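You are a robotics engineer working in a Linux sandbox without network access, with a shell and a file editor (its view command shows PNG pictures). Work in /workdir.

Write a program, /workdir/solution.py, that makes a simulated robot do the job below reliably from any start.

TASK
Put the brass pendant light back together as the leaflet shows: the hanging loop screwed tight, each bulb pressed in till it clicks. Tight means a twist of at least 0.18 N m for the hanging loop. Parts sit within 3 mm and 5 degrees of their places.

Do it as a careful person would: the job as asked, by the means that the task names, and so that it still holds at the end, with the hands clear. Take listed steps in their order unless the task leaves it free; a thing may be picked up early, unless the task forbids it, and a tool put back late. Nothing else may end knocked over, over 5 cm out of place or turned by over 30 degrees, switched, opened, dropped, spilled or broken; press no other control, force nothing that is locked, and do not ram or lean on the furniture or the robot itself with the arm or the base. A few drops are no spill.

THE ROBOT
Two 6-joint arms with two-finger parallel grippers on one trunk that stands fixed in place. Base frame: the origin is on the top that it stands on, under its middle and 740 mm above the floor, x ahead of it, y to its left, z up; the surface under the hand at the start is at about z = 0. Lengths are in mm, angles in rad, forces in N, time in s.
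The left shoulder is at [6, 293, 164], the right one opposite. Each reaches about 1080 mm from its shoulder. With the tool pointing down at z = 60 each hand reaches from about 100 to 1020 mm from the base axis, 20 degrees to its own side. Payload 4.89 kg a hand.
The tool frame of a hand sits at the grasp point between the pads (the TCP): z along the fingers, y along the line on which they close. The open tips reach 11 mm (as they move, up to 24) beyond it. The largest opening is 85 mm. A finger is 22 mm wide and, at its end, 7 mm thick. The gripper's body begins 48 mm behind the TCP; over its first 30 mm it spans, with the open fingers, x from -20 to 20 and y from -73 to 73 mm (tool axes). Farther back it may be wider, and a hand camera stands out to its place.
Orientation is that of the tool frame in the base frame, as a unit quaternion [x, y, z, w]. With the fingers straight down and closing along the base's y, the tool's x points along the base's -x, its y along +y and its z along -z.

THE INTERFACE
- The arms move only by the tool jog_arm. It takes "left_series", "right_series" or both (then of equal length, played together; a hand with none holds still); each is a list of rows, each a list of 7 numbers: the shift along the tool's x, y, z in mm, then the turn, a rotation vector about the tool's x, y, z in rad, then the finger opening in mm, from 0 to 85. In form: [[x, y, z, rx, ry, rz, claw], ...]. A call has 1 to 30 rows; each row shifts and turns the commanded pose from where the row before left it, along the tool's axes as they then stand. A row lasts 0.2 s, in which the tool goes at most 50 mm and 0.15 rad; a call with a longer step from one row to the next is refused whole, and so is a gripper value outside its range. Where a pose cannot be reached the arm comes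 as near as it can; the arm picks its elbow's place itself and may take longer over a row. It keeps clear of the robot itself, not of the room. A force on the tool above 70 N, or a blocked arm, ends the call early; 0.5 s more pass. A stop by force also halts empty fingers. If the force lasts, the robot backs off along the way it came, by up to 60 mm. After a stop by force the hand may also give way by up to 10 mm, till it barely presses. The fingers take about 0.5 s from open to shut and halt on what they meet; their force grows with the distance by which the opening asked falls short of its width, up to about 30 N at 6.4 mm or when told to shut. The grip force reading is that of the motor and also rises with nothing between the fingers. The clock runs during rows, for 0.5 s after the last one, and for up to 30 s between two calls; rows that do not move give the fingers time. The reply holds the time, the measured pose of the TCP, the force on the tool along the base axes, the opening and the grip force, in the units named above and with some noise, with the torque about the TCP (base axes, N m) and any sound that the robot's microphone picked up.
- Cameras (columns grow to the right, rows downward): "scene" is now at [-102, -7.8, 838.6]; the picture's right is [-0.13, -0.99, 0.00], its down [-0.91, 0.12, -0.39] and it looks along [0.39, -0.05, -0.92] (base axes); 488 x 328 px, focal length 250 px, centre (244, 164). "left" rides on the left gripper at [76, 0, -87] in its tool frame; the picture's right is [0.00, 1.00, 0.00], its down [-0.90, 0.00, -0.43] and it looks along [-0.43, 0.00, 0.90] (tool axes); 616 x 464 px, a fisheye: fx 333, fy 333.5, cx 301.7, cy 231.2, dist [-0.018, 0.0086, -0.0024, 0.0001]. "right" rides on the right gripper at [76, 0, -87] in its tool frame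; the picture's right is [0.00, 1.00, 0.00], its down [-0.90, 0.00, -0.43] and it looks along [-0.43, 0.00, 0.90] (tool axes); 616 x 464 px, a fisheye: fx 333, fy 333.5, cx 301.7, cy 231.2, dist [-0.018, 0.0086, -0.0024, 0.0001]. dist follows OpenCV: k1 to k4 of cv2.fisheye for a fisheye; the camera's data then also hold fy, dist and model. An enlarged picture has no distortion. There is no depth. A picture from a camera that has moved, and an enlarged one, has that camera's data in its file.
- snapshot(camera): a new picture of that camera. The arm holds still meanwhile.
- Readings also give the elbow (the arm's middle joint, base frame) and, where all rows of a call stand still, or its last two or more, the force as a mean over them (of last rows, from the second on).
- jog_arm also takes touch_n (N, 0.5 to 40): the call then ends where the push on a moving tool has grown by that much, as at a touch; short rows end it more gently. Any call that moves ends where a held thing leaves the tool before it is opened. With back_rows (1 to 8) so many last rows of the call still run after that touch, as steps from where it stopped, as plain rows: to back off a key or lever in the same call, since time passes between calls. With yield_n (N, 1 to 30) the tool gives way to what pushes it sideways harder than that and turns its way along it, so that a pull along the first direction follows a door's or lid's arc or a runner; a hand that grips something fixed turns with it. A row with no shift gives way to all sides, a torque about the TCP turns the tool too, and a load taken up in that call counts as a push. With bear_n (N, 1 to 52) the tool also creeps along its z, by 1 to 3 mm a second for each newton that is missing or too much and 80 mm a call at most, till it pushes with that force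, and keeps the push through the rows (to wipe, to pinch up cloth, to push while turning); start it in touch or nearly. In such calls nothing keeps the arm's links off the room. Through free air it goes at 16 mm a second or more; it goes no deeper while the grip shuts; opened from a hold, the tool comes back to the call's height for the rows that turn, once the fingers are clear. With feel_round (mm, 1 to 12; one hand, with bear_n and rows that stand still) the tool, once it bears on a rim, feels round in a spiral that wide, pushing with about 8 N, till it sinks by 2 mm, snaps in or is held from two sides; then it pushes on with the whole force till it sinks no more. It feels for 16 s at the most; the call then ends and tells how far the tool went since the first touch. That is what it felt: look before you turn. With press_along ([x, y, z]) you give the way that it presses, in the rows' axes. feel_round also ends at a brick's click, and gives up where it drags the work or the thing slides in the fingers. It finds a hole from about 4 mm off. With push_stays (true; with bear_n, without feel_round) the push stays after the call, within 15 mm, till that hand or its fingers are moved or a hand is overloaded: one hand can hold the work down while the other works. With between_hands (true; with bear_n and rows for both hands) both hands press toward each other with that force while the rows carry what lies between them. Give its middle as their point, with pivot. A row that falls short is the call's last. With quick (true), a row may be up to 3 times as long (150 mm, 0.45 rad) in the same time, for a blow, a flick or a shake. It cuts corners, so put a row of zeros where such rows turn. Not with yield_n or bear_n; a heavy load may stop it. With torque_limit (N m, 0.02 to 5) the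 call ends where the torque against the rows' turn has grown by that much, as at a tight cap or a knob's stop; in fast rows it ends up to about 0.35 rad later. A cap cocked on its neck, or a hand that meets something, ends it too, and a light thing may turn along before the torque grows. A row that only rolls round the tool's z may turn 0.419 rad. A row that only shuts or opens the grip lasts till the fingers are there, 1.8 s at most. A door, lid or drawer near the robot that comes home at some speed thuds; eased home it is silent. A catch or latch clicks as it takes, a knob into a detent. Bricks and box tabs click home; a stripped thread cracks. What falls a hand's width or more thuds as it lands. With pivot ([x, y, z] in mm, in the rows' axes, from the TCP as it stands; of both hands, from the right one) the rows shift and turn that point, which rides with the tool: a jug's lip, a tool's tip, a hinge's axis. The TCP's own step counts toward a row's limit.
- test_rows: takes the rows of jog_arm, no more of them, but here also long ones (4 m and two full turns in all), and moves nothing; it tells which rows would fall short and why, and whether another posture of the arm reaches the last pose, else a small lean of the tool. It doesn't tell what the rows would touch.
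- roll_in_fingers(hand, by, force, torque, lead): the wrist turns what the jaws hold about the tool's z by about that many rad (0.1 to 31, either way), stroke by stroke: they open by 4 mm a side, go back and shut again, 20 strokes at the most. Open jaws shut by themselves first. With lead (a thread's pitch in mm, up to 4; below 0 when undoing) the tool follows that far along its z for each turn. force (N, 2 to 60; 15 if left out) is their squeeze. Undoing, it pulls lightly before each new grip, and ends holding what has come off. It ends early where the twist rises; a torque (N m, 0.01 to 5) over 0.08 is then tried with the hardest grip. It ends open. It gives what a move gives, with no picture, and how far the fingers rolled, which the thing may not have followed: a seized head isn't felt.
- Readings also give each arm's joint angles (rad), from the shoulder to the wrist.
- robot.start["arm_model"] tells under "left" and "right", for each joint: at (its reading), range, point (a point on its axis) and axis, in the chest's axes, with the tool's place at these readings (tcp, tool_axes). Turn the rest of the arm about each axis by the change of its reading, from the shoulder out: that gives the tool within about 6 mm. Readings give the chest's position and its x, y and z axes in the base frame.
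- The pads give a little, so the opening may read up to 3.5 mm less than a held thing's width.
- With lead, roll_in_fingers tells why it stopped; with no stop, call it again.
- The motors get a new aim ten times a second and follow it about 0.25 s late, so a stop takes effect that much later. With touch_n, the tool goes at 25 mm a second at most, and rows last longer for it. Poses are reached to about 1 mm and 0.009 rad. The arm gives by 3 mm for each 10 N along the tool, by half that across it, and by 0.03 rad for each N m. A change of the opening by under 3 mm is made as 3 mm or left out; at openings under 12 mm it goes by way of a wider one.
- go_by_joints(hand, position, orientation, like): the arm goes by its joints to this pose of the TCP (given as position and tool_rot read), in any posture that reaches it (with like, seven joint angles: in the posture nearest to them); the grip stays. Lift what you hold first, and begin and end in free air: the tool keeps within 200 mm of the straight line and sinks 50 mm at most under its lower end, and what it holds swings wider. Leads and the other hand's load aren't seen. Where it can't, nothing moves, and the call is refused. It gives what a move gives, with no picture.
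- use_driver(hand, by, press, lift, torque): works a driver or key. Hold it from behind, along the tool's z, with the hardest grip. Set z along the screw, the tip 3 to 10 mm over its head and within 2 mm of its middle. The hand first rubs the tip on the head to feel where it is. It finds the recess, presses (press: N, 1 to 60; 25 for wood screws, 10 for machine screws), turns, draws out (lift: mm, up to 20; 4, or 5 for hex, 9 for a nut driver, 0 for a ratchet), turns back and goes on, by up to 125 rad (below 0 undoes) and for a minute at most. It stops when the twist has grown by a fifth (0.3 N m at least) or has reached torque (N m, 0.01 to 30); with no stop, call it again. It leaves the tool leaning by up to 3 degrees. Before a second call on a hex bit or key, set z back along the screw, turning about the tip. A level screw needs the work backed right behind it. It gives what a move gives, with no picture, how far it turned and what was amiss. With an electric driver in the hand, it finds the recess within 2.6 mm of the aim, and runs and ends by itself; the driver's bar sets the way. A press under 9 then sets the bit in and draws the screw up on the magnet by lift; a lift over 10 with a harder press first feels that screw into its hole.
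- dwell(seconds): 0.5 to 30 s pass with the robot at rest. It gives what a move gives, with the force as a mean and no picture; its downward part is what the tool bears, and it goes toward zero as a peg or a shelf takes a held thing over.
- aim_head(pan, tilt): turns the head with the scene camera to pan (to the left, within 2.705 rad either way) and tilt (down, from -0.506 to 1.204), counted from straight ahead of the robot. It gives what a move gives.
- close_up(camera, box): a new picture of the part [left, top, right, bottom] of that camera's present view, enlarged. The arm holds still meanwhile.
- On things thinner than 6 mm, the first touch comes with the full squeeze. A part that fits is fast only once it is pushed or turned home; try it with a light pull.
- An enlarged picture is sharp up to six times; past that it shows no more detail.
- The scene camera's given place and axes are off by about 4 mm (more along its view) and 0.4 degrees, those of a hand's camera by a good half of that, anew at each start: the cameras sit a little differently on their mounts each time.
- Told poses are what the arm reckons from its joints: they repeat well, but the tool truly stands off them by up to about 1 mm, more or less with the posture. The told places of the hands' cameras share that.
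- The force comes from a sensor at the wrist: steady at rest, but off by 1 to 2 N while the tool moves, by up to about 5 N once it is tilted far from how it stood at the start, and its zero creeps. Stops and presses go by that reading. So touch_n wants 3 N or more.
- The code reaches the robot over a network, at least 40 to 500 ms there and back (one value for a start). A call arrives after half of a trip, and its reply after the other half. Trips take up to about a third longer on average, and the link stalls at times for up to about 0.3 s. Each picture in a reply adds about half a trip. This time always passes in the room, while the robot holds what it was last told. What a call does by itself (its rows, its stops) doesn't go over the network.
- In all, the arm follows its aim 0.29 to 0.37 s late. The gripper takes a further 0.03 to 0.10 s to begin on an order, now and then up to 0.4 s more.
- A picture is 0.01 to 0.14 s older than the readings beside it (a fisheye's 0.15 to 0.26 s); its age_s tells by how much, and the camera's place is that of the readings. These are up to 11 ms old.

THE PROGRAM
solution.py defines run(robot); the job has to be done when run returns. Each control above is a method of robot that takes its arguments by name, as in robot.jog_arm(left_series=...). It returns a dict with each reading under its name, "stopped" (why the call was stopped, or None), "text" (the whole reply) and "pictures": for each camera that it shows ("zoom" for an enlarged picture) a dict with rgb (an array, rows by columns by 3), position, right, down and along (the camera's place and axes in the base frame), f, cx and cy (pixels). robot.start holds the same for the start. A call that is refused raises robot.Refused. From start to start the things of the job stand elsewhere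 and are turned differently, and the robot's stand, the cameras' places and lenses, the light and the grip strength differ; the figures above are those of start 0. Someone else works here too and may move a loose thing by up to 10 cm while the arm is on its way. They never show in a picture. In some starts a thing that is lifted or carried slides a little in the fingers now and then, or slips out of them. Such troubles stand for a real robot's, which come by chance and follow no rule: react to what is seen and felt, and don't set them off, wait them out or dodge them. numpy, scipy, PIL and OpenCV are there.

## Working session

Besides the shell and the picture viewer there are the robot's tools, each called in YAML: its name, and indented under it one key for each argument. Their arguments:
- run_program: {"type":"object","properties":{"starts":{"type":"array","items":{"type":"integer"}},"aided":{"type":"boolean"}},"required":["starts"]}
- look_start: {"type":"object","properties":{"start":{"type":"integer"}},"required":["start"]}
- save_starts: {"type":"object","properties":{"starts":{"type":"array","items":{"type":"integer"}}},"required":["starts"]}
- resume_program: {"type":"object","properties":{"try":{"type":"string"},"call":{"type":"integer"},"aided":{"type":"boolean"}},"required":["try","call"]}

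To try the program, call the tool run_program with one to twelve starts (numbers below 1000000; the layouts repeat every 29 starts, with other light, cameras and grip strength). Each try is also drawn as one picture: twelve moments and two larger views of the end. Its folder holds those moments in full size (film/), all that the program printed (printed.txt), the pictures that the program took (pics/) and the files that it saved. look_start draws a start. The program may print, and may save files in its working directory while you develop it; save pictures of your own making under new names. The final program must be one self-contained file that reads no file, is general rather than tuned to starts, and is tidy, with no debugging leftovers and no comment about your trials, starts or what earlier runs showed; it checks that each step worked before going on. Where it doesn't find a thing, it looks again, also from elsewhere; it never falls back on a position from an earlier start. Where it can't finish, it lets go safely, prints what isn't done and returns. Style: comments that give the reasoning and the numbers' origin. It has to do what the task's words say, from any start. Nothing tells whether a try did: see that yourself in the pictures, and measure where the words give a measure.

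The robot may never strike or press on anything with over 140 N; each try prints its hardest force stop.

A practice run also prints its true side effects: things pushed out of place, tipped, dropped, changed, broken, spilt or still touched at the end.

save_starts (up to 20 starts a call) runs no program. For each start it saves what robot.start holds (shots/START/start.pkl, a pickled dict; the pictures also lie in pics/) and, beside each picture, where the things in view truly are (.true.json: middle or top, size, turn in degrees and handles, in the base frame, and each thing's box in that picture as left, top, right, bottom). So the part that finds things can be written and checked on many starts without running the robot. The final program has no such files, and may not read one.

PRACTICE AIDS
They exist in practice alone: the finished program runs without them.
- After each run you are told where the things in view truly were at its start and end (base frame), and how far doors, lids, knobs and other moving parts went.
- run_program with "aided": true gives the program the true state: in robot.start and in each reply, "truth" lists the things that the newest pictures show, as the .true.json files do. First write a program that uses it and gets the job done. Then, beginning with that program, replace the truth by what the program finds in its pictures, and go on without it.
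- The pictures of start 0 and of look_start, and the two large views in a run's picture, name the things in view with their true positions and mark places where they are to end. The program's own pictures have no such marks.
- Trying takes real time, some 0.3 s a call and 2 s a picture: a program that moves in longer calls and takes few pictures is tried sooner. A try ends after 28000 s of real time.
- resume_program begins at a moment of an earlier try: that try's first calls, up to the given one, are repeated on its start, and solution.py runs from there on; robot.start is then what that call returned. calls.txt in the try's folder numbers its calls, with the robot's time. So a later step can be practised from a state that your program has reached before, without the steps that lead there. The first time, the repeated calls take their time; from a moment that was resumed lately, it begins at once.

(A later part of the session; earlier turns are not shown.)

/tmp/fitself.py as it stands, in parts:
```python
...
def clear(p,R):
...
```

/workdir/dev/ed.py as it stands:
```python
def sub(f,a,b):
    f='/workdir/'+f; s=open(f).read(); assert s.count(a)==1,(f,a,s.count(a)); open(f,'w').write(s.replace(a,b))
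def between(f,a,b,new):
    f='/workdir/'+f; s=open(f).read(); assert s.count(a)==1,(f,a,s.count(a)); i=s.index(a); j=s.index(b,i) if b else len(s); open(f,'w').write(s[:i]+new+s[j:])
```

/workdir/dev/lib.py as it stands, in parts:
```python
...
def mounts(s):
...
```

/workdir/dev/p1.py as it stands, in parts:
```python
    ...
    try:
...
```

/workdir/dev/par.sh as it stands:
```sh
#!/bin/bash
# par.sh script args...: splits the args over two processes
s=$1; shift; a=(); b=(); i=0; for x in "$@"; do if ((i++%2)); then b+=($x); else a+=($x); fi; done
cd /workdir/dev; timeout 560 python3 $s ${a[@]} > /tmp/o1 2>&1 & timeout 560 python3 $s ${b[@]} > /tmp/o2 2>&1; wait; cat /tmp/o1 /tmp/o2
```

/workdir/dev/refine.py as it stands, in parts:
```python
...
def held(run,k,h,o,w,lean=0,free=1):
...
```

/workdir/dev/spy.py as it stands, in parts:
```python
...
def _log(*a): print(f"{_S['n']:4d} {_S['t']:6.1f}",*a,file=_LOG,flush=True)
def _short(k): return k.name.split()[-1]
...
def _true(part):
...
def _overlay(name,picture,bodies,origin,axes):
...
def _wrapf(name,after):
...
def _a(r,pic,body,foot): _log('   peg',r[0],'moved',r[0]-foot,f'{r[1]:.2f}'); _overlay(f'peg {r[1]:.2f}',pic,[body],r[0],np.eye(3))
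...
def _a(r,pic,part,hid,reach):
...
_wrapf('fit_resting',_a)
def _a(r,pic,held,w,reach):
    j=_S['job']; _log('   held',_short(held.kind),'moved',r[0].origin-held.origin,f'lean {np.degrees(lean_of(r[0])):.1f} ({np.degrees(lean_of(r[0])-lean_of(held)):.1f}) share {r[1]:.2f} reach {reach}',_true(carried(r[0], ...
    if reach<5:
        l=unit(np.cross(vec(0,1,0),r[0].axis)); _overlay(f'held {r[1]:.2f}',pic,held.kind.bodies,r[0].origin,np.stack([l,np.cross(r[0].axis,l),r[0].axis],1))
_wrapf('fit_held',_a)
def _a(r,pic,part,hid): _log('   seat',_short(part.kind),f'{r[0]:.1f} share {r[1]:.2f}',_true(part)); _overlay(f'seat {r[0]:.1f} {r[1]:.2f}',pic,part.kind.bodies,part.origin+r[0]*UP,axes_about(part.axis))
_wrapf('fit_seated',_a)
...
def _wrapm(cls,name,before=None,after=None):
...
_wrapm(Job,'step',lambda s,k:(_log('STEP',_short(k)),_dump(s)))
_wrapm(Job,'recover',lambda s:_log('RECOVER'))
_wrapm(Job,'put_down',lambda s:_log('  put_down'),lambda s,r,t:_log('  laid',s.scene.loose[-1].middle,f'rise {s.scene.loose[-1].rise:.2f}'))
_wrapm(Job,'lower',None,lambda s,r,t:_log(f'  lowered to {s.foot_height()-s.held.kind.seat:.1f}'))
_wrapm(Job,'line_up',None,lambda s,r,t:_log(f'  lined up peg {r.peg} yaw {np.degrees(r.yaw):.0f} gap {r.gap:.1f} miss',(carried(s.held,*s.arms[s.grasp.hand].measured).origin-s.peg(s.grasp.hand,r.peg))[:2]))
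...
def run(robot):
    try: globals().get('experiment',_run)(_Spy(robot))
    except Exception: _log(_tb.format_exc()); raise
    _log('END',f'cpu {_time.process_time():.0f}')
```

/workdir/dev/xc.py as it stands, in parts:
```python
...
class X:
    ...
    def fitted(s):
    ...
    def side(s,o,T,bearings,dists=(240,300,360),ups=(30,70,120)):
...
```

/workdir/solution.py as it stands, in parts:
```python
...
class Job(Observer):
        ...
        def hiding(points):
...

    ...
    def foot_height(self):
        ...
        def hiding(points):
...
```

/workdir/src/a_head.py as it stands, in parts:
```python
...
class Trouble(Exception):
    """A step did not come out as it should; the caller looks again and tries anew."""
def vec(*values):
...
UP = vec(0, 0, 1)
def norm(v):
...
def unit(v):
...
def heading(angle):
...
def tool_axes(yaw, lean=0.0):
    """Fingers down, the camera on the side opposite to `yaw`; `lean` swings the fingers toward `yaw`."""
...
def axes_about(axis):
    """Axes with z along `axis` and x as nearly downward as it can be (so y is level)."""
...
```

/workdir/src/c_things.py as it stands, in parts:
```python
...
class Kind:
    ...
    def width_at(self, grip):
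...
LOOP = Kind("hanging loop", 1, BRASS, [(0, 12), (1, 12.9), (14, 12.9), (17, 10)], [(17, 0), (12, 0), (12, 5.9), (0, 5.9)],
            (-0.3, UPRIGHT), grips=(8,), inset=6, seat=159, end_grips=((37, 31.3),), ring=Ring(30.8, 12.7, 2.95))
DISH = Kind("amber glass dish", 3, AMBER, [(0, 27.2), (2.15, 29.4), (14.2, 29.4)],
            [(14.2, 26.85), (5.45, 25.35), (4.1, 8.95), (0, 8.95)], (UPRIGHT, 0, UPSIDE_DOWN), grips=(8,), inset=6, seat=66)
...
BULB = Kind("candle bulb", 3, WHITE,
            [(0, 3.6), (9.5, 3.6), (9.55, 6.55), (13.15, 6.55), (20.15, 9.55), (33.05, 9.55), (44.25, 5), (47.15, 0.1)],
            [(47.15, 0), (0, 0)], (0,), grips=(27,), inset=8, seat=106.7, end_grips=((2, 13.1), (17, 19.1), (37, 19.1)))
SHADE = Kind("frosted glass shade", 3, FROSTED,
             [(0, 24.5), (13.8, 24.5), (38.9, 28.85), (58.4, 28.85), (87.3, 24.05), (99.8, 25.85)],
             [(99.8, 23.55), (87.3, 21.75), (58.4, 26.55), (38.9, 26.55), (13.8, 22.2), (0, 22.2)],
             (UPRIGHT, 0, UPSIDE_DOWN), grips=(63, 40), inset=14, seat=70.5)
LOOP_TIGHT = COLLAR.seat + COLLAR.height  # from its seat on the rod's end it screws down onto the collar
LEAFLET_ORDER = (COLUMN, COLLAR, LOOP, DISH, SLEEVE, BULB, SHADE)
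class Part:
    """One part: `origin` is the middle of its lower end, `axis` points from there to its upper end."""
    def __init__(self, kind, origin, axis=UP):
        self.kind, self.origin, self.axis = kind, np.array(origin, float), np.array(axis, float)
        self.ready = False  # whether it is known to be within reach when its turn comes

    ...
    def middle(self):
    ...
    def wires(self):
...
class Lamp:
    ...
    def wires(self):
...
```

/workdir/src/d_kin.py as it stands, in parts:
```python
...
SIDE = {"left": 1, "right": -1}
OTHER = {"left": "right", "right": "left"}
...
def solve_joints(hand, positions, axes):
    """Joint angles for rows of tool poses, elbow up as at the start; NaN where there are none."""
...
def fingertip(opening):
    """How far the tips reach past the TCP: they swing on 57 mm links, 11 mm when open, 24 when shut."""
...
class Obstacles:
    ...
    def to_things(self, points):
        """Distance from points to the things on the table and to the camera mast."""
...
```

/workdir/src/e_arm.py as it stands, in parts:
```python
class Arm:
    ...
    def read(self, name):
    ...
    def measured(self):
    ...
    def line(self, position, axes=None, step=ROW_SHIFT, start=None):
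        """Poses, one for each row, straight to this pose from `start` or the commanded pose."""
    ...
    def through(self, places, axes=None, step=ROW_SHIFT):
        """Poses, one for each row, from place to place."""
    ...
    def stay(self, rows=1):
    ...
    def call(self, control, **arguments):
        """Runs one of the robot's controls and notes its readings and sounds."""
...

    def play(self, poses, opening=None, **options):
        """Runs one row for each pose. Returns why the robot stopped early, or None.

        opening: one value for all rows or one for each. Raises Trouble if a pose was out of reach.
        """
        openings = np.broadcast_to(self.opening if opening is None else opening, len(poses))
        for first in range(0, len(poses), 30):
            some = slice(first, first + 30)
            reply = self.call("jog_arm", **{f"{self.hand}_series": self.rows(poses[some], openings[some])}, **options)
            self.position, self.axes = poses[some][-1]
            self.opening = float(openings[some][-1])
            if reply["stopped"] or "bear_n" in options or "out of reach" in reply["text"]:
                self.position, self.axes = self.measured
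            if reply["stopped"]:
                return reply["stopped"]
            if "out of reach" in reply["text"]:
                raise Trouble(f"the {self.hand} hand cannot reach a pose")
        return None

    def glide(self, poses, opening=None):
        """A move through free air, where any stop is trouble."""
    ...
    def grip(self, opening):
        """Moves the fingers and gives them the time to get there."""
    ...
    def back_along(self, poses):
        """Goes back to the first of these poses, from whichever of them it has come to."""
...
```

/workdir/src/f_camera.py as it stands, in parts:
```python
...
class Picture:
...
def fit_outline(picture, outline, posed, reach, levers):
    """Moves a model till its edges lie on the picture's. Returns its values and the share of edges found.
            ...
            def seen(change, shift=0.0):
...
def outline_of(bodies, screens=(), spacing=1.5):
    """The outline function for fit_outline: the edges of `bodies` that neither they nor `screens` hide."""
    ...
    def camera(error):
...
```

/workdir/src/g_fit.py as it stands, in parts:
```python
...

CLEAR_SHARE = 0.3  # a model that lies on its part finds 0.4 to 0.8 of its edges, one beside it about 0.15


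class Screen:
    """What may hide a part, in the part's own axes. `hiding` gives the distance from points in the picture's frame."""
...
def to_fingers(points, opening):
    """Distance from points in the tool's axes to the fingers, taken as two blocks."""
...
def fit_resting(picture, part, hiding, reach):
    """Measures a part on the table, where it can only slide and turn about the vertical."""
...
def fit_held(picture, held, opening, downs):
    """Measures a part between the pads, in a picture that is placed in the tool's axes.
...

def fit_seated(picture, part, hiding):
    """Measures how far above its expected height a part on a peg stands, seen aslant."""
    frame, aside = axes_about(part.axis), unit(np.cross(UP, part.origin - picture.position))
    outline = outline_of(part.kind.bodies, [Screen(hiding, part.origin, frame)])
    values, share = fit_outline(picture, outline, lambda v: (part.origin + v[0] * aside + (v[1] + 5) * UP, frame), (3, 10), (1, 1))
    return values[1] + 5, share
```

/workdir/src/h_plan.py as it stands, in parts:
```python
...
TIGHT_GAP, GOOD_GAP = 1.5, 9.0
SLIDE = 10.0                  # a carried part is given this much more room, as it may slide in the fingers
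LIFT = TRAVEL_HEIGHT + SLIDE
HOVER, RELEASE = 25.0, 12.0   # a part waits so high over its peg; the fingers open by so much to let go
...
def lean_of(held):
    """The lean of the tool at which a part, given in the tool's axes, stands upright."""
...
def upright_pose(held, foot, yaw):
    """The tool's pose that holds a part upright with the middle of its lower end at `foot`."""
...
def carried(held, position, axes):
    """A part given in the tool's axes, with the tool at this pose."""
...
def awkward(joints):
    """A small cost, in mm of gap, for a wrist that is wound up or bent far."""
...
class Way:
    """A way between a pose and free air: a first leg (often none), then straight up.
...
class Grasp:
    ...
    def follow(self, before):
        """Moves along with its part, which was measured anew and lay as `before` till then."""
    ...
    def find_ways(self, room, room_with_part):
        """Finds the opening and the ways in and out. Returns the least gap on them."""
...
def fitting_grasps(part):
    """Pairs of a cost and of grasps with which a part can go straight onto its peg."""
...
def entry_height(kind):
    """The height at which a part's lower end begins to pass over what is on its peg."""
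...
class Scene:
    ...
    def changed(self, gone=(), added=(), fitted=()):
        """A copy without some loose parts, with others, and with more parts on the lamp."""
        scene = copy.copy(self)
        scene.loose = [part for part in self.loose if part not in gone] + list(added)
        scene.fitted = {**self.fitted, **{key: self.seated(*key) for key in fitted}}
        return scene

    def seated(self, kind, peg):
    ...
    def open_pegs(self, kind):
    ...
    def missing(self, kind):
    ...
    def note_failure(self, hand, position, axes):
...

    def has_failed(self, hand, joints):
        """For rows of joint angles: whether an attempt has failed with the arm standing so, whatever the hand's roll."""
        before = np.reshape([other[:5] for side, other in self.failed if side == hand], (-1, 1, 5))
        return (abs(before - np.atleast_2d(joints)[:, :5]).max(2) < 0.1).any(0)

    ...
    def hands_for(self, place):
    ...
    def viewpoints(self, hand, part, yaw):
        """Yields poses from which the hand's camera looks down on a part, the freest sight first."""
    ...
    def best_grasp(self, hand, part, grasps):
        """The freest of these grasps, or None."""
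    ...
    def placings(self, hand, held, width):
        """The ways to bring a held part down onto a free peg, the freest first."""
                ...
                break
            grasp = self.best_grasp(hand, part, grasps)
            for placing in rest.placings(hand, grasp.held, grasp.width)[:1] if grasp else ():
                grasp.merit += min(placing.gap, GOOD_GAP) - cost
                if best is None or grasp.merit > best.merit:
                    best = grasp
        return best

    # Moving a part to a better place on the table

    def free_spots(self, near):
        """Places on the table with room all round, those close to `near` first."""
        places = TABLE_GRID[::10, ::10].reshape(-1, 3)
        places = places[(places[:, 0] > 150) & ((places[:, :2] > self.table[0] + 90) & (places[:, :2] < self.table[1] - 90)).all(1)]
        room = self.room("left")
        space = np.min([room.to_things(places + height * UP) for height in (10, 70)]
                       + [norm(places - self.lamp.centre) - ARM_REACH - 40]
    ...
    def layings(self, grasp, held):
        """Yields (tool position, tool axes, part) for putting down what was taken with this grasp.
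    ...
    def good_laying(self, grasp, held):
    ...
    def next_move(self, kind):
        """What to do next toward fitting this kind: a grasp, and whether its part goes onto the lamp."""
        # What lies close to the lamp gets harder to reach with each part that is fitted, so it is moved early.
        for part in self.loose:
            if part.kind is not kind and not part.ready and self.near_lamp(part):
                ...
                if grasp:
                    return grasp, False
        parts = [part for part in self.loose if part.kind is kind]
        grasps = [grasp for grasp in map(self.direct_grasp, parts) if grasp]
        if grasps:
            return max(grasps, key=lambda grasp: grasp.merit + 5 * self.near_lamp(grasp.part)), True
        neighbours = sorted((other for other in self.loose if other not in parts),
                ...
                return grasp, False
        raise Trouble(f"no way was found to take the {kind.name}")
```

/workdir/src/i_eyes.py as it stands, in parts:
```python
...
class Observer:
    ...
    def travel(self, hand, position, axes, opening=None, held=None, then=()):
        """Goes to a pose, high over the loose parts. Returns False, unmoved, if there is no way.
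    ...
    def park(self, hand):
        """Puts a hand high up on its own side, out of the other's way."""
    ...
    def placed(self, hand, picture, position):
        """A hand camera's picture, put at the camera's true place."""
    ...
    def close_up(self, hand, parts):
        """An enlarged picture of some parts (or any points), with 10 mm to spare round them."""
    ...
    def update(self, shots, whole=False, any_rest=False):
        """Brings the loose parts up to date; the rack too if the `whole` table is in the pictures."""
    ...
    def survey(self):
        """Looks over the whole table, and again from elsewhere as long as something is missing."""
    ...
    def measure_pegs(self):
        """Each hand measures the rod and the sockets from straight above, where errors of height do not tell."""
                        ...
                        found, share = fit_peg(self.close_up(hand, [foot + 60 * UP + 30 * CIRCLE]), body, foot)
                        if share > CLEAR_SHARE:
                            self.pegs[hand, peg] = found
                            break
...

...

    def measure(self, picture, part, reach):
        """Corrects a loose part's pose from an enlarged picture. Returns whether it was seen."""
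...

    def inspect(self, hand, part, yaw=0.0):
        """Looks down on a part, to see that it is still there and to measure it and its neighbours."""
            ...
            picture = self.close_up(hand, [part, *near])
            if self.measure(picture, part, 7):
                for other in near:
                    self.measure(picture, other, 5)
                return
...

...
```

```bash
cd /workdir; cat > src/j_job.py <<'EOF'
# ----------------------------------------------------------------------------------------------
# The job
# ----------------------------------------------------------------------------------------------

LIGHT_TOUCH = 5.0   # the force reading is off by 1 to 2 N while the tool moves
FIRM_TOUCH = 12.0   # enough for a peg's chamfer to guide a part that is 2 mm off
HARDEST_PUSH = 36.0  # push fits take 30 N at most, and a leaning tool reads up to 5 N wrong
SIDE_GIVE = 0.15    # mm that the arm gives for each newton across the tool
THREAD_LEAD = 1.5   # mm a turn, as on an M10 rod
TIGHT_TWIST = 0.32  # N m: the 0.18 that is asked for, with room for the error of the reading
ATTEMPTS = 24       # for each kind of part, counting those that only clear the way


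class Job(Observer):
    """Takes the parts one by one and fits them."""

    def __init__(self, robot):
        super().__init__(robot)
        self.grasp = None  # how the part in the fingers was taken
        self.held = None   # how it lies in the tool's axes
        self.down = None   # which way was down in these axes when that was last known

    @property
    def arm(self):
        return self.arms[self.grasp.hand]

    def holds(self):
        """Whether the fingers are shut on something as wide as their part; the pads give a little."""
        return abs(self.arm.read("width") - self.grasp.width + 0.5) < 3

    def check_hold(self):
        if not self.holds():
            raise Trouble(f"the {self.held.kind.name} slipped out of the fingers")

    def foot(self):
        """Where the lower end of the part in the fingers is."""
        return carried(self.held, *self.arm.measured).origin

    # Picking up and putting down

    def take(self, grasp):
        """Looks at a loose part from close by, and picks it up."""
        part, hand, before = grasp.part, grasp.hand, copy.copy(grasp.part)
        self.inspect(hand, part, np.arctan2(-grasp.axes[0, 1], grasp.axes[1, 1]))
        grasp.follow(before)
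        with self.scene.attempt(hand, grasp.position, grasp.axes):
            if grasp.find_ways(self.scene.changed(gone=[part]).room(hand), self.scene.room(hand)) < TIGHT_GAP:
                raise Trouble(f"the {part.kind.name} has to be taken in another way")
            self.reach(grasp)
            self.lift()
        self.arm.glide(self.arm.line(grasp.position + grasp.way_out.corners[-1], step=30))
        self.check_hold()

    def reach(self, grasp):
        """Brings the open fingers round a part, feeling for anything in their way, and shuts them."""
        self.grasp, part = grasp, grasp.part
        arm, (leg, top) = self.arm, grasp.position + np.array(grasp.way_in.corners)
        poses = arm.line(leg, step=5, start=(top, grasp.axes))
        poses += arm.line(grasp.position, step=4, start=poses[-1])
        if not self.travel(grasp.hand, top, grasp.axes, grasp.opening, then=poses):
            raise Trouble(f"the hand cannot get to the {part.kind.name} in this way")
        try:
            # Within 2 mm of the goal it is only the table that the fingertips have met.
            if arm.play(poses + poses[-1:], touch_n=LIGHT_TOUCH) and norm(arm.position - grasp.position) > 2:
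                raise Trouble(f"the hand met something on its way to the {part.kind.name}")
            # A last look before the fingers shut, in case the part was moved while the hand came down.
            if fit_resting(self.close_up(grasp.hand, [part]), part, self.hiding(grasp.hand, part), 4)[1] < FAINT_SHARE:
                raise Trouble(f"the {part.kind.name} is not between the fingers")
            arm.grip(0)
            if not self.holds():
                arm.grip(grasp.opening)
                raise Trouble(f"the fingers did not get hold of the {part.kind.name}")
        except Trouble:
            arm.back_along(poses)
            raise
        # The pads have drawn the part into their middle plane, as planned.
        position, axes = arm.measured
        planned = carried(grasp.held, grasp.position, grasp.axes)
        self.held, self.down = Part(part.kind, (planned.origin - position) @ axes, planned.axis @ axes), -UP @ axes
        self.held.origin[1], self.held.axis[1] = grasp.held.origin[1], grasp.held.axis[1]
        self.scene.loose = [other for other in self.scene.loose if other is not part]

    def lift(self):
        """Takes a part off the table, gently while it could still catch on its neighbours."""
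        grasp, arm = self.grasp, self.arm
        leg = arm.position + grasp.way_out.corners[0]
        poses = arm.through([leg, leg + 25 * UP], step=5)
        if arm.play(poses, touch_n=FIRM_TOUCH) and self.holds():
            arm.back_along([(grasp.position, grasp.axes)] + poses)
            self.scene.loose.append(grasp.part)
            self.let_go(grasp.way_in, grasp.opening)
            raise Trouble(f"the {grasp.part.kind.name} caught on something as it was lifted")

    def look_in_hand(self):
        """Measures how the part lies between the pads now. Returns how far it has moved."""
        hand, before, pose = self.grasp.hand, self.held, self.arm.measured
        self.check_hold()
        down = -UP @ pose[1]
        downs = unit(np.linspace(down, self.down, 1 + int(2 * norm(down - self.down))) * (1, 0, 1))
        points = carried(before, *pose).wires().reshape(-1, 3)
        picture = self.close_up(hand, [points, points + SLIDE * pose[1] @ downs[-1]]).placed(*self.mounts[hand])
        found, share = fit_held(picture, before, self.grasp.width, downs)
        if share < CLEAR_SHARE:
            raise Trouble(f"the {before.kind.name} is not seen clearly between the fingers")
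        self.held, self.down = found, down
        return max(norm(found.origin - before.origin), norm(found.middle - before.middle))

    def let_go(self, way, opening):
        """Opens the fingers and leaves along this way."""
        arm = self.arm
        # Any push is taken off first, or the hand would dip as it opens.
        arm.play(arm.line(arm.measured[0]))
        arm.grip(opening)
        self.held = None
        poses = arm.through(arm.position + np.array(way.corners), step=20)
        arm.glide(poses + poses[-1:] * 2)

    def put_down(self):
        """Sets the part in the fingers down on the table, if possible where it is easy to fit from."""
        grasp, arm, opening = self.grasp, self.arm, self.grasp.width + RELEASE
        if abs(self.held.axis[1]) + abs(self.held.origin[1]) < 0.1:
            with contextlib.suppress(Trouble):
                self.look_in_hand()
        self.check_hold()
        laying = self.scene.good_laying(grasp, self.held) or next(self.scene.layings(grasp, self.held), None)
        if laying is None:
            raise Trouble(f"no place was found to put the {self.held.kind.name} down")
        position, axes, laid = laying
        poses = arm.line(position + 20 * UP, step=5, start=(position + LIFT * UP, axes))
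        poses += arm.line(position - 8 * UP, step=2, start=poses[-1])
        with self.scene.attempt(grasp.hand, position, axes):
            if not self.travel(grasp.hand, position + LIFT * UP, axes, held=self.held, then=poses):
                raise Trouble(f"the hand cannot get to where the {laid.kind.name} is to be put down")
            # A part that has slid in the fingers meets the table up to 20 mm early.
            if arm.play(poses, touch_n=LIGHT_TOUCH) and arm.position[2] > position[2] + 20 and self.holds():
                arm.back_along(poses)
                raise Trouble(f"something is in the way where the {laid.kind.name} is to be put down")
        self.check_hold()
        self.scene.loose.append(laid)
        self.let_go(Way(self.room(grasp.hand), position, axes, opening), opening)

    # Fitting

    def line_up(self):
        """Holds the part upright over a free peg. Returns the placing."""
        hand, arm, kind, placing = self.grasp.hand, self.arm, self.held.kind, None
        for _ in range(8):
            options = self.scene.placings(hand, self.held, self.grasp.width)
            if not options:
                break
            # After a slide in the fingers the hand stays where it is, if that still has room.
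            placing = next((p for p in options if placing and (p.peg, p.yaw) == (placing.peg, placing.yaw)), options[0])
            hover, seated = (self.peg(hand, placing.peg) + height * UP for height in (entry_height(kind) + HOVER, kind.seat))
            above, below = (upright_pose(self.held, foot, placing.yaw) for foot in (hover, seated))
            if not self.travel(hand, *above, held=self.held, then=arm.line(below[0], step=5, start=above)):
                self.scene.note_failure(hand, *below)
            elif self.look_in_hand() < 3:
                above = upright_pose(self.held, hover, placing.yaw)
                arm.glide(arm.line(*above) + [above] * 2)
                # What the arm still lacks of the pose is made up for, at the part's lower end.
                if norm((hover - self.foot())[:2]) > 0.5:
                    arm.play(arm.line(arm.position + (hover - self.foot()) * (1, 1, 0)) * 2)
                return placing
        raise Trouble(f"no way was found to bring the {kind.name} over its place")

    def lower(self, seat):
        """Lowers the part till its lower end meets its seat. Where it meets the peg's end instead, it feels for the hole."""
        arm, kind = self.arm, self.held.kind
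        free, entry = arm.read("contact_force"), DISH.seat + DISH.height if kind is SHADE else entry_height(kind)
        for _ in range(6):
            left = self.foot()[2] - seat[2]
            poses = arm.through([arm.position - max(left - 5, 0) * UP], step=4)
            poses += arm.line(arm.position - (left + 6) * UP, step=2, start=poses[-1])
            stopped = arm.play(poses, touch_n=FIRM_TOUCH)
            if stopped and self.foot()[2] > seat[2] + 2.5:
                with contextlib.suppress(Trouble):
                    self.look_in_hand()  # it may have slid since it was last seen
            self.check_hold()
            miss = seat - self.foot()
            if not stopped or miss[2] > -2.5:
                return
            if self.foot()[2] < entry - 4:
                # On the peg it only binds, so the hand gives way to the push from the side.
                arm.play(arm.line(arm.position + SIDE_GIVE * (arm.read("contact_force") - free) * (1, 1, 0)) * 2)
            elif norm(miss[:2]) > 3:
                arm.play(arm.through(arm.position + 8 * UP + [0 * UP, miss * (1, 1, 0)], step=4))
            else:
                arm.play(arm.stay(3), bear_n=10, feel_round=5, press_along=(-UP @ arm.axes).tolist())
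        raise Trouble(f"the {kind.name} does not go down onto its seat")

    def press_in(self):
        """Presses a bulb down, a little harder each time. Returns whether it has clicked."""
        arm = self.arm
        for _ in range(12):
            if arm.has_clicked() or arm.read("contact_force")[2] > HARDEST_PUSH or arm.play(arm.line(arm.position - 1.5 * UP) * 3):
                break
        return arm.has_clicked()

    def set_home(self, part):
        """Brings the part in the fingers straight down to the place of `part`, which is marked ready if it is home there."""
        arm, kind = self.arm, part.kind
        above, arm.sounds = arm.position, []
        try:
            with self.scene.attempt(self.grasp.hand, arm.position + part.origin - self.foot(), arm.axes):
                self.lower(part.origin)
            part.ready = self.press_in() if kind is BULB else kind is not LOOP
        except Trouble:
            # A part that has slipped out here, or is stuck, stays where it is and gets looked at.
            if self.holds() and not arm.play(arm.line(above, step=4), touch_n=2 * FIRM_TOUCH):
                raise

    def fit(self):
        """Brings the part in the fingers onto a peg, lets go of it there, and sees that it stays."""
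        hand, kind = self.grasp.hand, self.held.kind
        placing = self.line_up()
        part = Part(kind, self.peg(hand, placing.peg) + kind.seat * UP, unit(UP + 1e-4 * heading(placing.yaw)))
        self.set_home(part)
        self.scene.fitted[kind, placing.peg] = part
        self.let_go(placing.way_off, self.grasp.width + RELEASE)
        height = self.height_on_peg(hand, part, FAINT_SHARE)
        if height is None:
            del self.scene.fitted[kind, placing.peg]
            raise Trouble(f"the {kind.name} is not seen on its peg")
        if height > 4 and kind is not LOOP:
            part.origin[2], part.ready = kind.seat + height, False

    def press_home(self, kind, peg):
        """Takes hold again of a part that is on its peg but not home, and presses it down."""
        part = self.scene.fitted[kind, peg]
        scene = self.scene.changed(added=[part])
        del scene.fitted[kind, peg]
        grasp = scene.grasp_in_place(part)
        self.park(OTHER[grasp.hand])
        with self.scene.attempt(grasp.hand, grasp.position, grasp.axes):
            self.reach(grasp)
        part.origin[2] = kind.seat
        try:
            self.set_home(part)
        finally:
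            self.let_go(grasp.way_in, grasp.opening)

    def tighten(self):
        """Takes the hanging loop from above and screws it down till the twist says that it is tight."""
        loop, width = self.scene.fitted[LOOP, None], LOOP.width_at(8)
        place = loop.origin + (3 + fingertip(width)) * UP  # the fingertips stay 3 mm above the nut's lower face
        options = [(hand, tool_axes(loop.yaw + side * np.pi / 2)) for hand in SIDE for side in (-1, 1)]
        for hand, axes in sorted(options, key=lambda o: np.nan_to_num(awkward(solve_joints(o[0], place, o[1]))[0], nan=99)):
            self.park(OTHER[hand])
            arm, above = self.arms[hand], self.peg(hand, None) + (place[2] + 65) * UP
            poses = arm.line(above - 65 * UP, step=5, start=(above, axes))
            if self.travel(hand, above, axes, 50, then=poses):
                break
        else:
            raise Trouble("neither hand gets over the hanging loop")
        try:
            if arm.play(poses, touch_n=LIGHT_TOUCH):
                raise Trouble("the hand met something on its way to the hanging loop")
            if arm.grip(0) < width - 4:
                del self.scene.fitted[LOOP, None]
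                raise Trouble("the hanging loop is not on the rod")
            # The 7 mm down to the collar are 4.7 turns, or 29 rad.
            for _ in range(4):
                reply = arm.call("roll_in_fingers", hand=hand, by=16, force=25, torque=TIGHT_TWIST, lead=THREAD_LEAD)
                arm.position, arm.axes = arm.measured
                if "torque asked for" in (reply["stopped"] or ""):
                    break
            else:
                raise Trouble("the hanging loop does not get tight")
        finally:
            arm.grip(50)
            arm.glide(arm.line(above, step=20) + [(above, arm.axes)] * 2)
        loop.origin[2] = LOOP_TIGHT
        height = self.height_on_peg(hand, loop, FAINT_SHARE, LOOP.bodies[:1])
        if height is None or height > 4:
            loop.origin[2] = LOOP.seat
            raise Trouble("the hanging loop is not seen down on the collar")
        loop.ready = True

    # The whole

    def recover(self, kind):
        """After trouble: sets down what is still held, and finds what has gone astray."""
        if self.held and self.holds():
            self.put_down()
        self.held = None
        if any(map(self.scene.missing, LEAFLET_ORDER)):
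            self.survey()
        # A part that slipped out over a peg may have dropped onto it.
        for peg in self.scene.open_pegs(kind):
            part, hand = self.scene.seated(kind, peg), self.scene.hands_for(self.scene.lamp.peg(peg))[0]
            if self.scene.missing(kind) and self.height_on_peg(hand, part, CLEAR_SHARE + 0.1) is not None:
                self.scene.fitted[kind, peg] = part

    def step(self, kind):
        """Does the next thing toward having all parts of this kind home."""
        for (other, peg), part in self.scene.fitted.items():
            if not part.ready:
                return self.tighten() if other is LOOP else self.press_home(other, peg)
        grasp, onto_lamp = self.scene.next_move(kind)
        self.take(grasp)
        return self.fit() if onto_lamp else self.put_down()

    def lacking(self, kind):
        """How many parts of this kind are not home yet."""
        return kind.count - sum(other is kind and part.ready for (other, _), part in self.scene.fitted.items()) if self.scene else kind.count

    def work(self):
        self.survey()
        self.measure_pegs()
        for kind in LEAFLET_ORDER:
            troubled = False
            for _ in range(ATTEMPTS):
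                try:
                    if troubled:
                        self.recover(kind)
                    self.step(kind)
                    troubled, self.scene.failed = False, []
                except Trouble as trouble:
                    print(f"Trying again: {trouble}.")
                    troubled = True
                if not self.lacking(kind):
                    break
            else:
                raise Trouble(f"the {kind.name} could not be fitted")

    def withdraw(self):
        """Sets down anything that is still held, at worst on whatever is right below, and clears the hands away."""
        with contextlib.suppress(Trouble):
            if self.held and self.holds():
                self.put_down()
        with contextlib.suppress(Trouble):
            if self.held and self.holds():
                self.arm.play(self.arm.line(self.arm.position - (self.foot()[2] + 20) * UP, step=5), touch_n=LIGHT_TOUCH)
                self.let_go(Way(self.room(self.grasp.hand), *self.arm.measured, self.grasp.opening), self.grasp.opening)
        for hand in SIDE:
            with contextlib.suppress(Trouble):
                self.park(hand)


def run(robot):
    job = Job(robot)
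    try:
        job.work()
    except Trouble as trouble:
        print(f"Stopped: {trouble}.")
    job.withdraw()
    left = [f"{kind.name} ({job.lacking(kind)})" for kind in LEAFLET_ORDER if job.lacking(kind)]
    print(f"Not done: {', '.join(left)}." if left else "The pendant light is together again.")
EOF
cd dev; python3 - <<'EOF'
from ed import *
sub('src/g_fit.py','''CLEAR_SHARE = 0.3  # a model that lies on its part finds 0.4 to 0.8 of its edges, one beside it about 0.15
''','''# A model that lies on its part finds 0.4 to 0.8 of its edges, one beside it about 0.15.
CLEAR_SHARE, FAINT_SHARE = 0.3, 0.18
''')
between('src/g_fit.py','def fit_seated(',None,'''def fit_seated(picture, part, bodies, hiding):
    """Measures how far above its expected height a part on a peg stands, from 5 mm below to 15 mm above."""
    frame, aside = axes_about(part.axis), unit(np.cross(UP, part.origin - picture.position))
    outline = outline_of(bodies, [Screen(hiding, part.origin, frame)])
    values, share = fit_outline(picture, outline, lambda v: (part.origin + v[0] * aside + (v[1] + 5) * UP, frame), (3, 10), (1, 1))
    return values[1] + 5, share


''')
sub('src/e_arm.py','''    def play(self''','''    def has_clicked(self):
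        return any("snap" in sound or "click" in sound for sound in self.sounds)

    def play(self''')
sub('src/c_things.py',"# whether it is known to be within reach when its turn comes","# on the table: known to be within reach when its turn comes; on the lamp: known to be home")
f='src/h_plan.py'
sub(f,'''    def has_failed(''','''    @contextlib.contextmanager
    def attempt(self, hand, position, axes):
        """Notes the tool's pose as failed if the enclosed steps run into trouble."""
        try:
            yield
        except Trouble:
            self.note_failure(hand, position, axes)
            raise

    def has_failed(''')
sub(f,'''        scene.loose = [part for part in self.loose if part not in gone] + list(added)
        scene.fitted = {**self.fitted, **{key: self.seated(*key) for key in fitted}}
''','''        scene.loose = [part for part in self.loose if part not in gone] + list(added)
        scene.fitted = {key: part for key, part in self.fitted.items() if part not in gone}
        scene.fitted.update({key: self.seated(*key) for key in fitted})
''')
sub(f,"A copy without some loose parts, with others, and with more parts on the lamp.","A copy without some parts, with more loose ones, and with more on the lamp.")
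sub(f,'''    # Moving a part to a better place''','''    def grasp_in_place(self, part):
        """A grasp, as upright as may be, for a part that is on its peg."""
        for (_, grasps), hand in itertools.product(sorted(fitting_grasps(part), key=lambda pair: pair[0]), self.hands_for(part.middle)):
            grasp = self.best_grasp(hand, part, grasps)
            if grasp:
                return grasp
        self.failed.clear()
        raise Trouble(f"no way was found to take hold of the {part.kind.name} again")

    # Moving a part to a better place''')
sub(f,'''        parts = [part for part in self.loose if part.kind is kind]
''','''        parts = [part for part in self.loose if part.kind is kind]
        if not parts:
            raise Trouble(f"a {kind.name} was not found")
''')
sub(f,'''        raise Trouble(f"no way was found to take the {kind.name}")''','''        self.failed.clear()  # what has failed once is worth another try now
        raise Trouble(f"no way was found to take the {kind.name}")''')
sub('src/j_job.py','''        scene = self.scene.changed(added=[part])
        del scene.fitted[kind, peg]
        grasp = scene.grasp_in_place(part)
''','''        grasp = self.scene.grasp_in_place(part)
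''')
f='src/i_eyes.py'
between(f,"    def measure(self","        if share > CLEAR_SHARE:\n            part.origin",'''    def hiding(self, hand, part):
        """A function for the distance from points to whatever may hide a part from this hand's camera."""
        room, arm = self.scene.changed(gone=[part]).room(hand), self.arms[hand]
        (position, axes), opening = arm.measured, arm.opening
        return lambda points: np.minimum(room.to_things(points), to_fingers((points - position) @ axes, opening))

    def height_on_peg(self, hand, part, least_share, bodies=None):
        """How far a part on a peg stands above where it should, or None if it is not seen there.

        The hand looks from where it is, if that is close by, and else from above.
        """
        self.park(OTHER[hand])
        close_by = [None] if norm(self.arms[hand].position - part.middle) < 150 else []
        for pose in close_by + self.scene.viewpoints(hand, part, part.yaw)[:2]:
            if pose is None or self.travel(hand, *pose, 85):
                picture = self.close_up(hand, [part, part.middle[None] + 15 * UP])
                height, share = fit_seated(picture, part, bodies or part.kind.bodies, self.hiding(hand, part))
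                if share > least_share:
                    return height
        return None

    def measure(self, hand, picture, part, reach):
        """Corrects a loose part's pose from an enlarged picture. Returns whether it was seen."""
        found, share = fit_resting(picture, part, self.hiding(hand, part), reach)
''')
sub(f,"self.measure(picture, part, 7)","self.measure(hand, picture, part, 7)")
sub(f,"self.measure(picture, other, 5)","self.measure(hand, picture, other, 5)")
f='dev/spy.py'
between(f,"def _a(r,pic,held,w,reach):","_wrapf('fit_held'",'''def _a(r,pic,held,w,downs):
    j=_S['job']; pose=j.arms[j.grasp.hand].measured; _log('   held',_short(held.kind),'moved',r[0].origin-held.origin,f'lean {np.degrees(lean_of(r[0])):.1f} ({np.degrees(lean_of(r[0])-lean_of(held)):.1f}) share {r[1]:.2f}',_true(carried(r[0],*pose)))
    _pickle.dump(dict(jpg=cv2.imencode('.png',pic.rgb.astype(np.uint8))[1],cam=(pic.position,pic.axes,pic.focal,pic.centre),held=(held.kind.name,held.origin,held.axis),w=w,downs=downs,pose=pose,truth=[t for t in _S['truth'] if t['name']==held.kind.name]),open(f"h{_S['n']:04d}.pkl",'wb'))
    l=unit(np.cross(vec(0,1,0),r[0].axis)); _overlay(f'held {r[1]:.2f}',pic,held.kind.bodies,r[0].origin,np.stack([l,np.cross(r[0].axis,l),r[0].axis],1))
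''')
sub(f,"def _a(r,pic,part,hid): _log('   seat'","def _a(r,pic,part,bodies,hid): _log('   seat'")
sub(f,"_wrapm(Job,'recover',lambda s:_log('RECOVER'))","_wrapm(Job,'recover',lambda s,k:_log('RECOVER'))\n_wrapm(Job,'press_home',lambda s,k,p:_log('PRESS_HOME'))")
sub(f,"lambda s,r,t:_log(f'  lowered to {s.foot_height()-s.held.kind.seat:.1f}')","lambda s,r,t,seat:_log(f'  lowered to {s.foot()-seat}')")
sub(f,"_log('END',","_log('FINAL',[(t['name'].split()[-1],t['centre'],t.get('tilt')) for t in _S['truth'] if t['name'] in [k.name for k in LEAFLET_ORDER]]); _log('END',")
EOF
sed -n '/def viewpoints/,/return \[pose/p' ../src/h_plan.py | head -5; ./mk.sh spy.py; ./par.sh p1.py 0 1 2 3 4 5 6 7 8 9 10 11 12 13 14
```

```text
    def viewpoints(self, hand, part, yaw):
        """Yields poses from which the hand's camera looks down on a part, the freest sight first."""
        rest, room, options = self.changed(gone=[part]).room(hand), self.room(hand), []
        marks = part.wires().reshape(-1, 3)[::53]
        marks = marks[marks[:, 2] >= np.median(marks[:, 2])]
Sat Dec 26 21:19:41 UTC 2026
0 loop:r-107m16g7p5 [bulb>bulb r w19 t30 g6.9 by107] 28s
2 loop:r-107m15g7p6 24s
4 [column>bulb l w19 t17 g6.7 by192] [column>bulb r w19 t17 g6.5 by294] loop:r77m19g7p7 28s
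6 loop:r-92m19g7p7 [bulb>bulb l w19 t30 g6.2 by400] 26s
8 loop:r-77m19g7p7 bulb:r-90m14g7p9 21s
10 [column>bulb l w19 t15 g6.9 by62] [column>loop r w46 t15 g5.0 by279] loop:l77m20g7p7 73s
12 [column>shade l w58 t0 g6.8 by174] loop:r-92m15g6p7 bulb:r-105m13g3p8 21s
14 [column>bulb l w19 t30 g6.6 by162] [column>loop l w26 t33 g5.8 by209] loop:l-92m19g7p7 30s
1 [column>loop r w26 t47 g7.1 by263] loop:r107m15g7p6 bulb:r45m11g2p9 29s
3 [column>shade l w58 t0 g4.8 by125] loop:r62m20g7p7 17s
5 loop:r107m15g6p6 dish:l-30m15g7p3 29s
7 [column>bulb l w13 t0 g5.0 by148] loop:r-107m16g6p6 30s
9 loop:r77m18g7p7 27s
11 [column>bulb r w19 t34 g2.3 by301] loop:r-107m18g7p6 20s
13 [column>sleeve l w24 t30 g3.5 by307] [column>bulb r w13 t9 g3.0 by366] loop:r-107m14g6p4 33s
```

```bash
cd /workdir/dev; ./par.sh p1.py 15 16 17 18 19 20 21 22 23 24 25 26 27 28
```

```text
15 [column>shade l w58 t0 g4.7 by125] [column>dish r w6 t0 g2.5 by333] [column>bulb r w19 t30 g6.9 by411] loop:r-107m18g7p6 [bulb>bulb r w47 t45 g6.9 by180] 32s
17 loop:r107m18g7p6 16s
19 [column>sleeve l w24 t0 g5.0 by223] [column>bulb r w19 t23 g6.3 by237] loop:r-77m20g7p7 23s
21 [column>bulb r w19 t34 g3.3 by352] loop:r62m19g7p7 26s
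23 loop:r62m20g7p7 18s
25 loop:r62m20g7p7 bulb:r-45m10g4p9 bulb:r45m13g2p9 17s
/workdir/dev/p1.py:14: RuntimeWarning: invalid value encountered in arccos
  o.append(f"[{short(kind)}>{short(p.kind)} {g.hand[0]} w{g.width:.0f} t{np.degrees(np.arccos(-g.axes[2,2])):.0f} g{g.gap:.1f} by{norm(l[2].middle-p.middle):.0f}]")
27 [column>bulb l w19 tnan g6.9 by119] loop:r-107m18g7p6 21s
16 [column>shade l w58 t0 g4.7 by149] [column>bulb r w47 t15 g2.9 by296] loop:r107m17g7p6 21s
18 [column>shade r w58 t0 g4.6 by220] loop:r77m18g7p7 18s
20 [column>bulb l w19 t23 g2.6 by182] loop:r107m16g7p6 33s
22 [column>bulb l w13 t9 g5.0 by197] loop:r107m7g4p6 32s
24 loop:r62m20g7p7 47s
26 [column>bulb r w13 t9 g6.3 by297] loop:r77m19g7p7 32s
28 loop:r-92m18g7p6 45s
```

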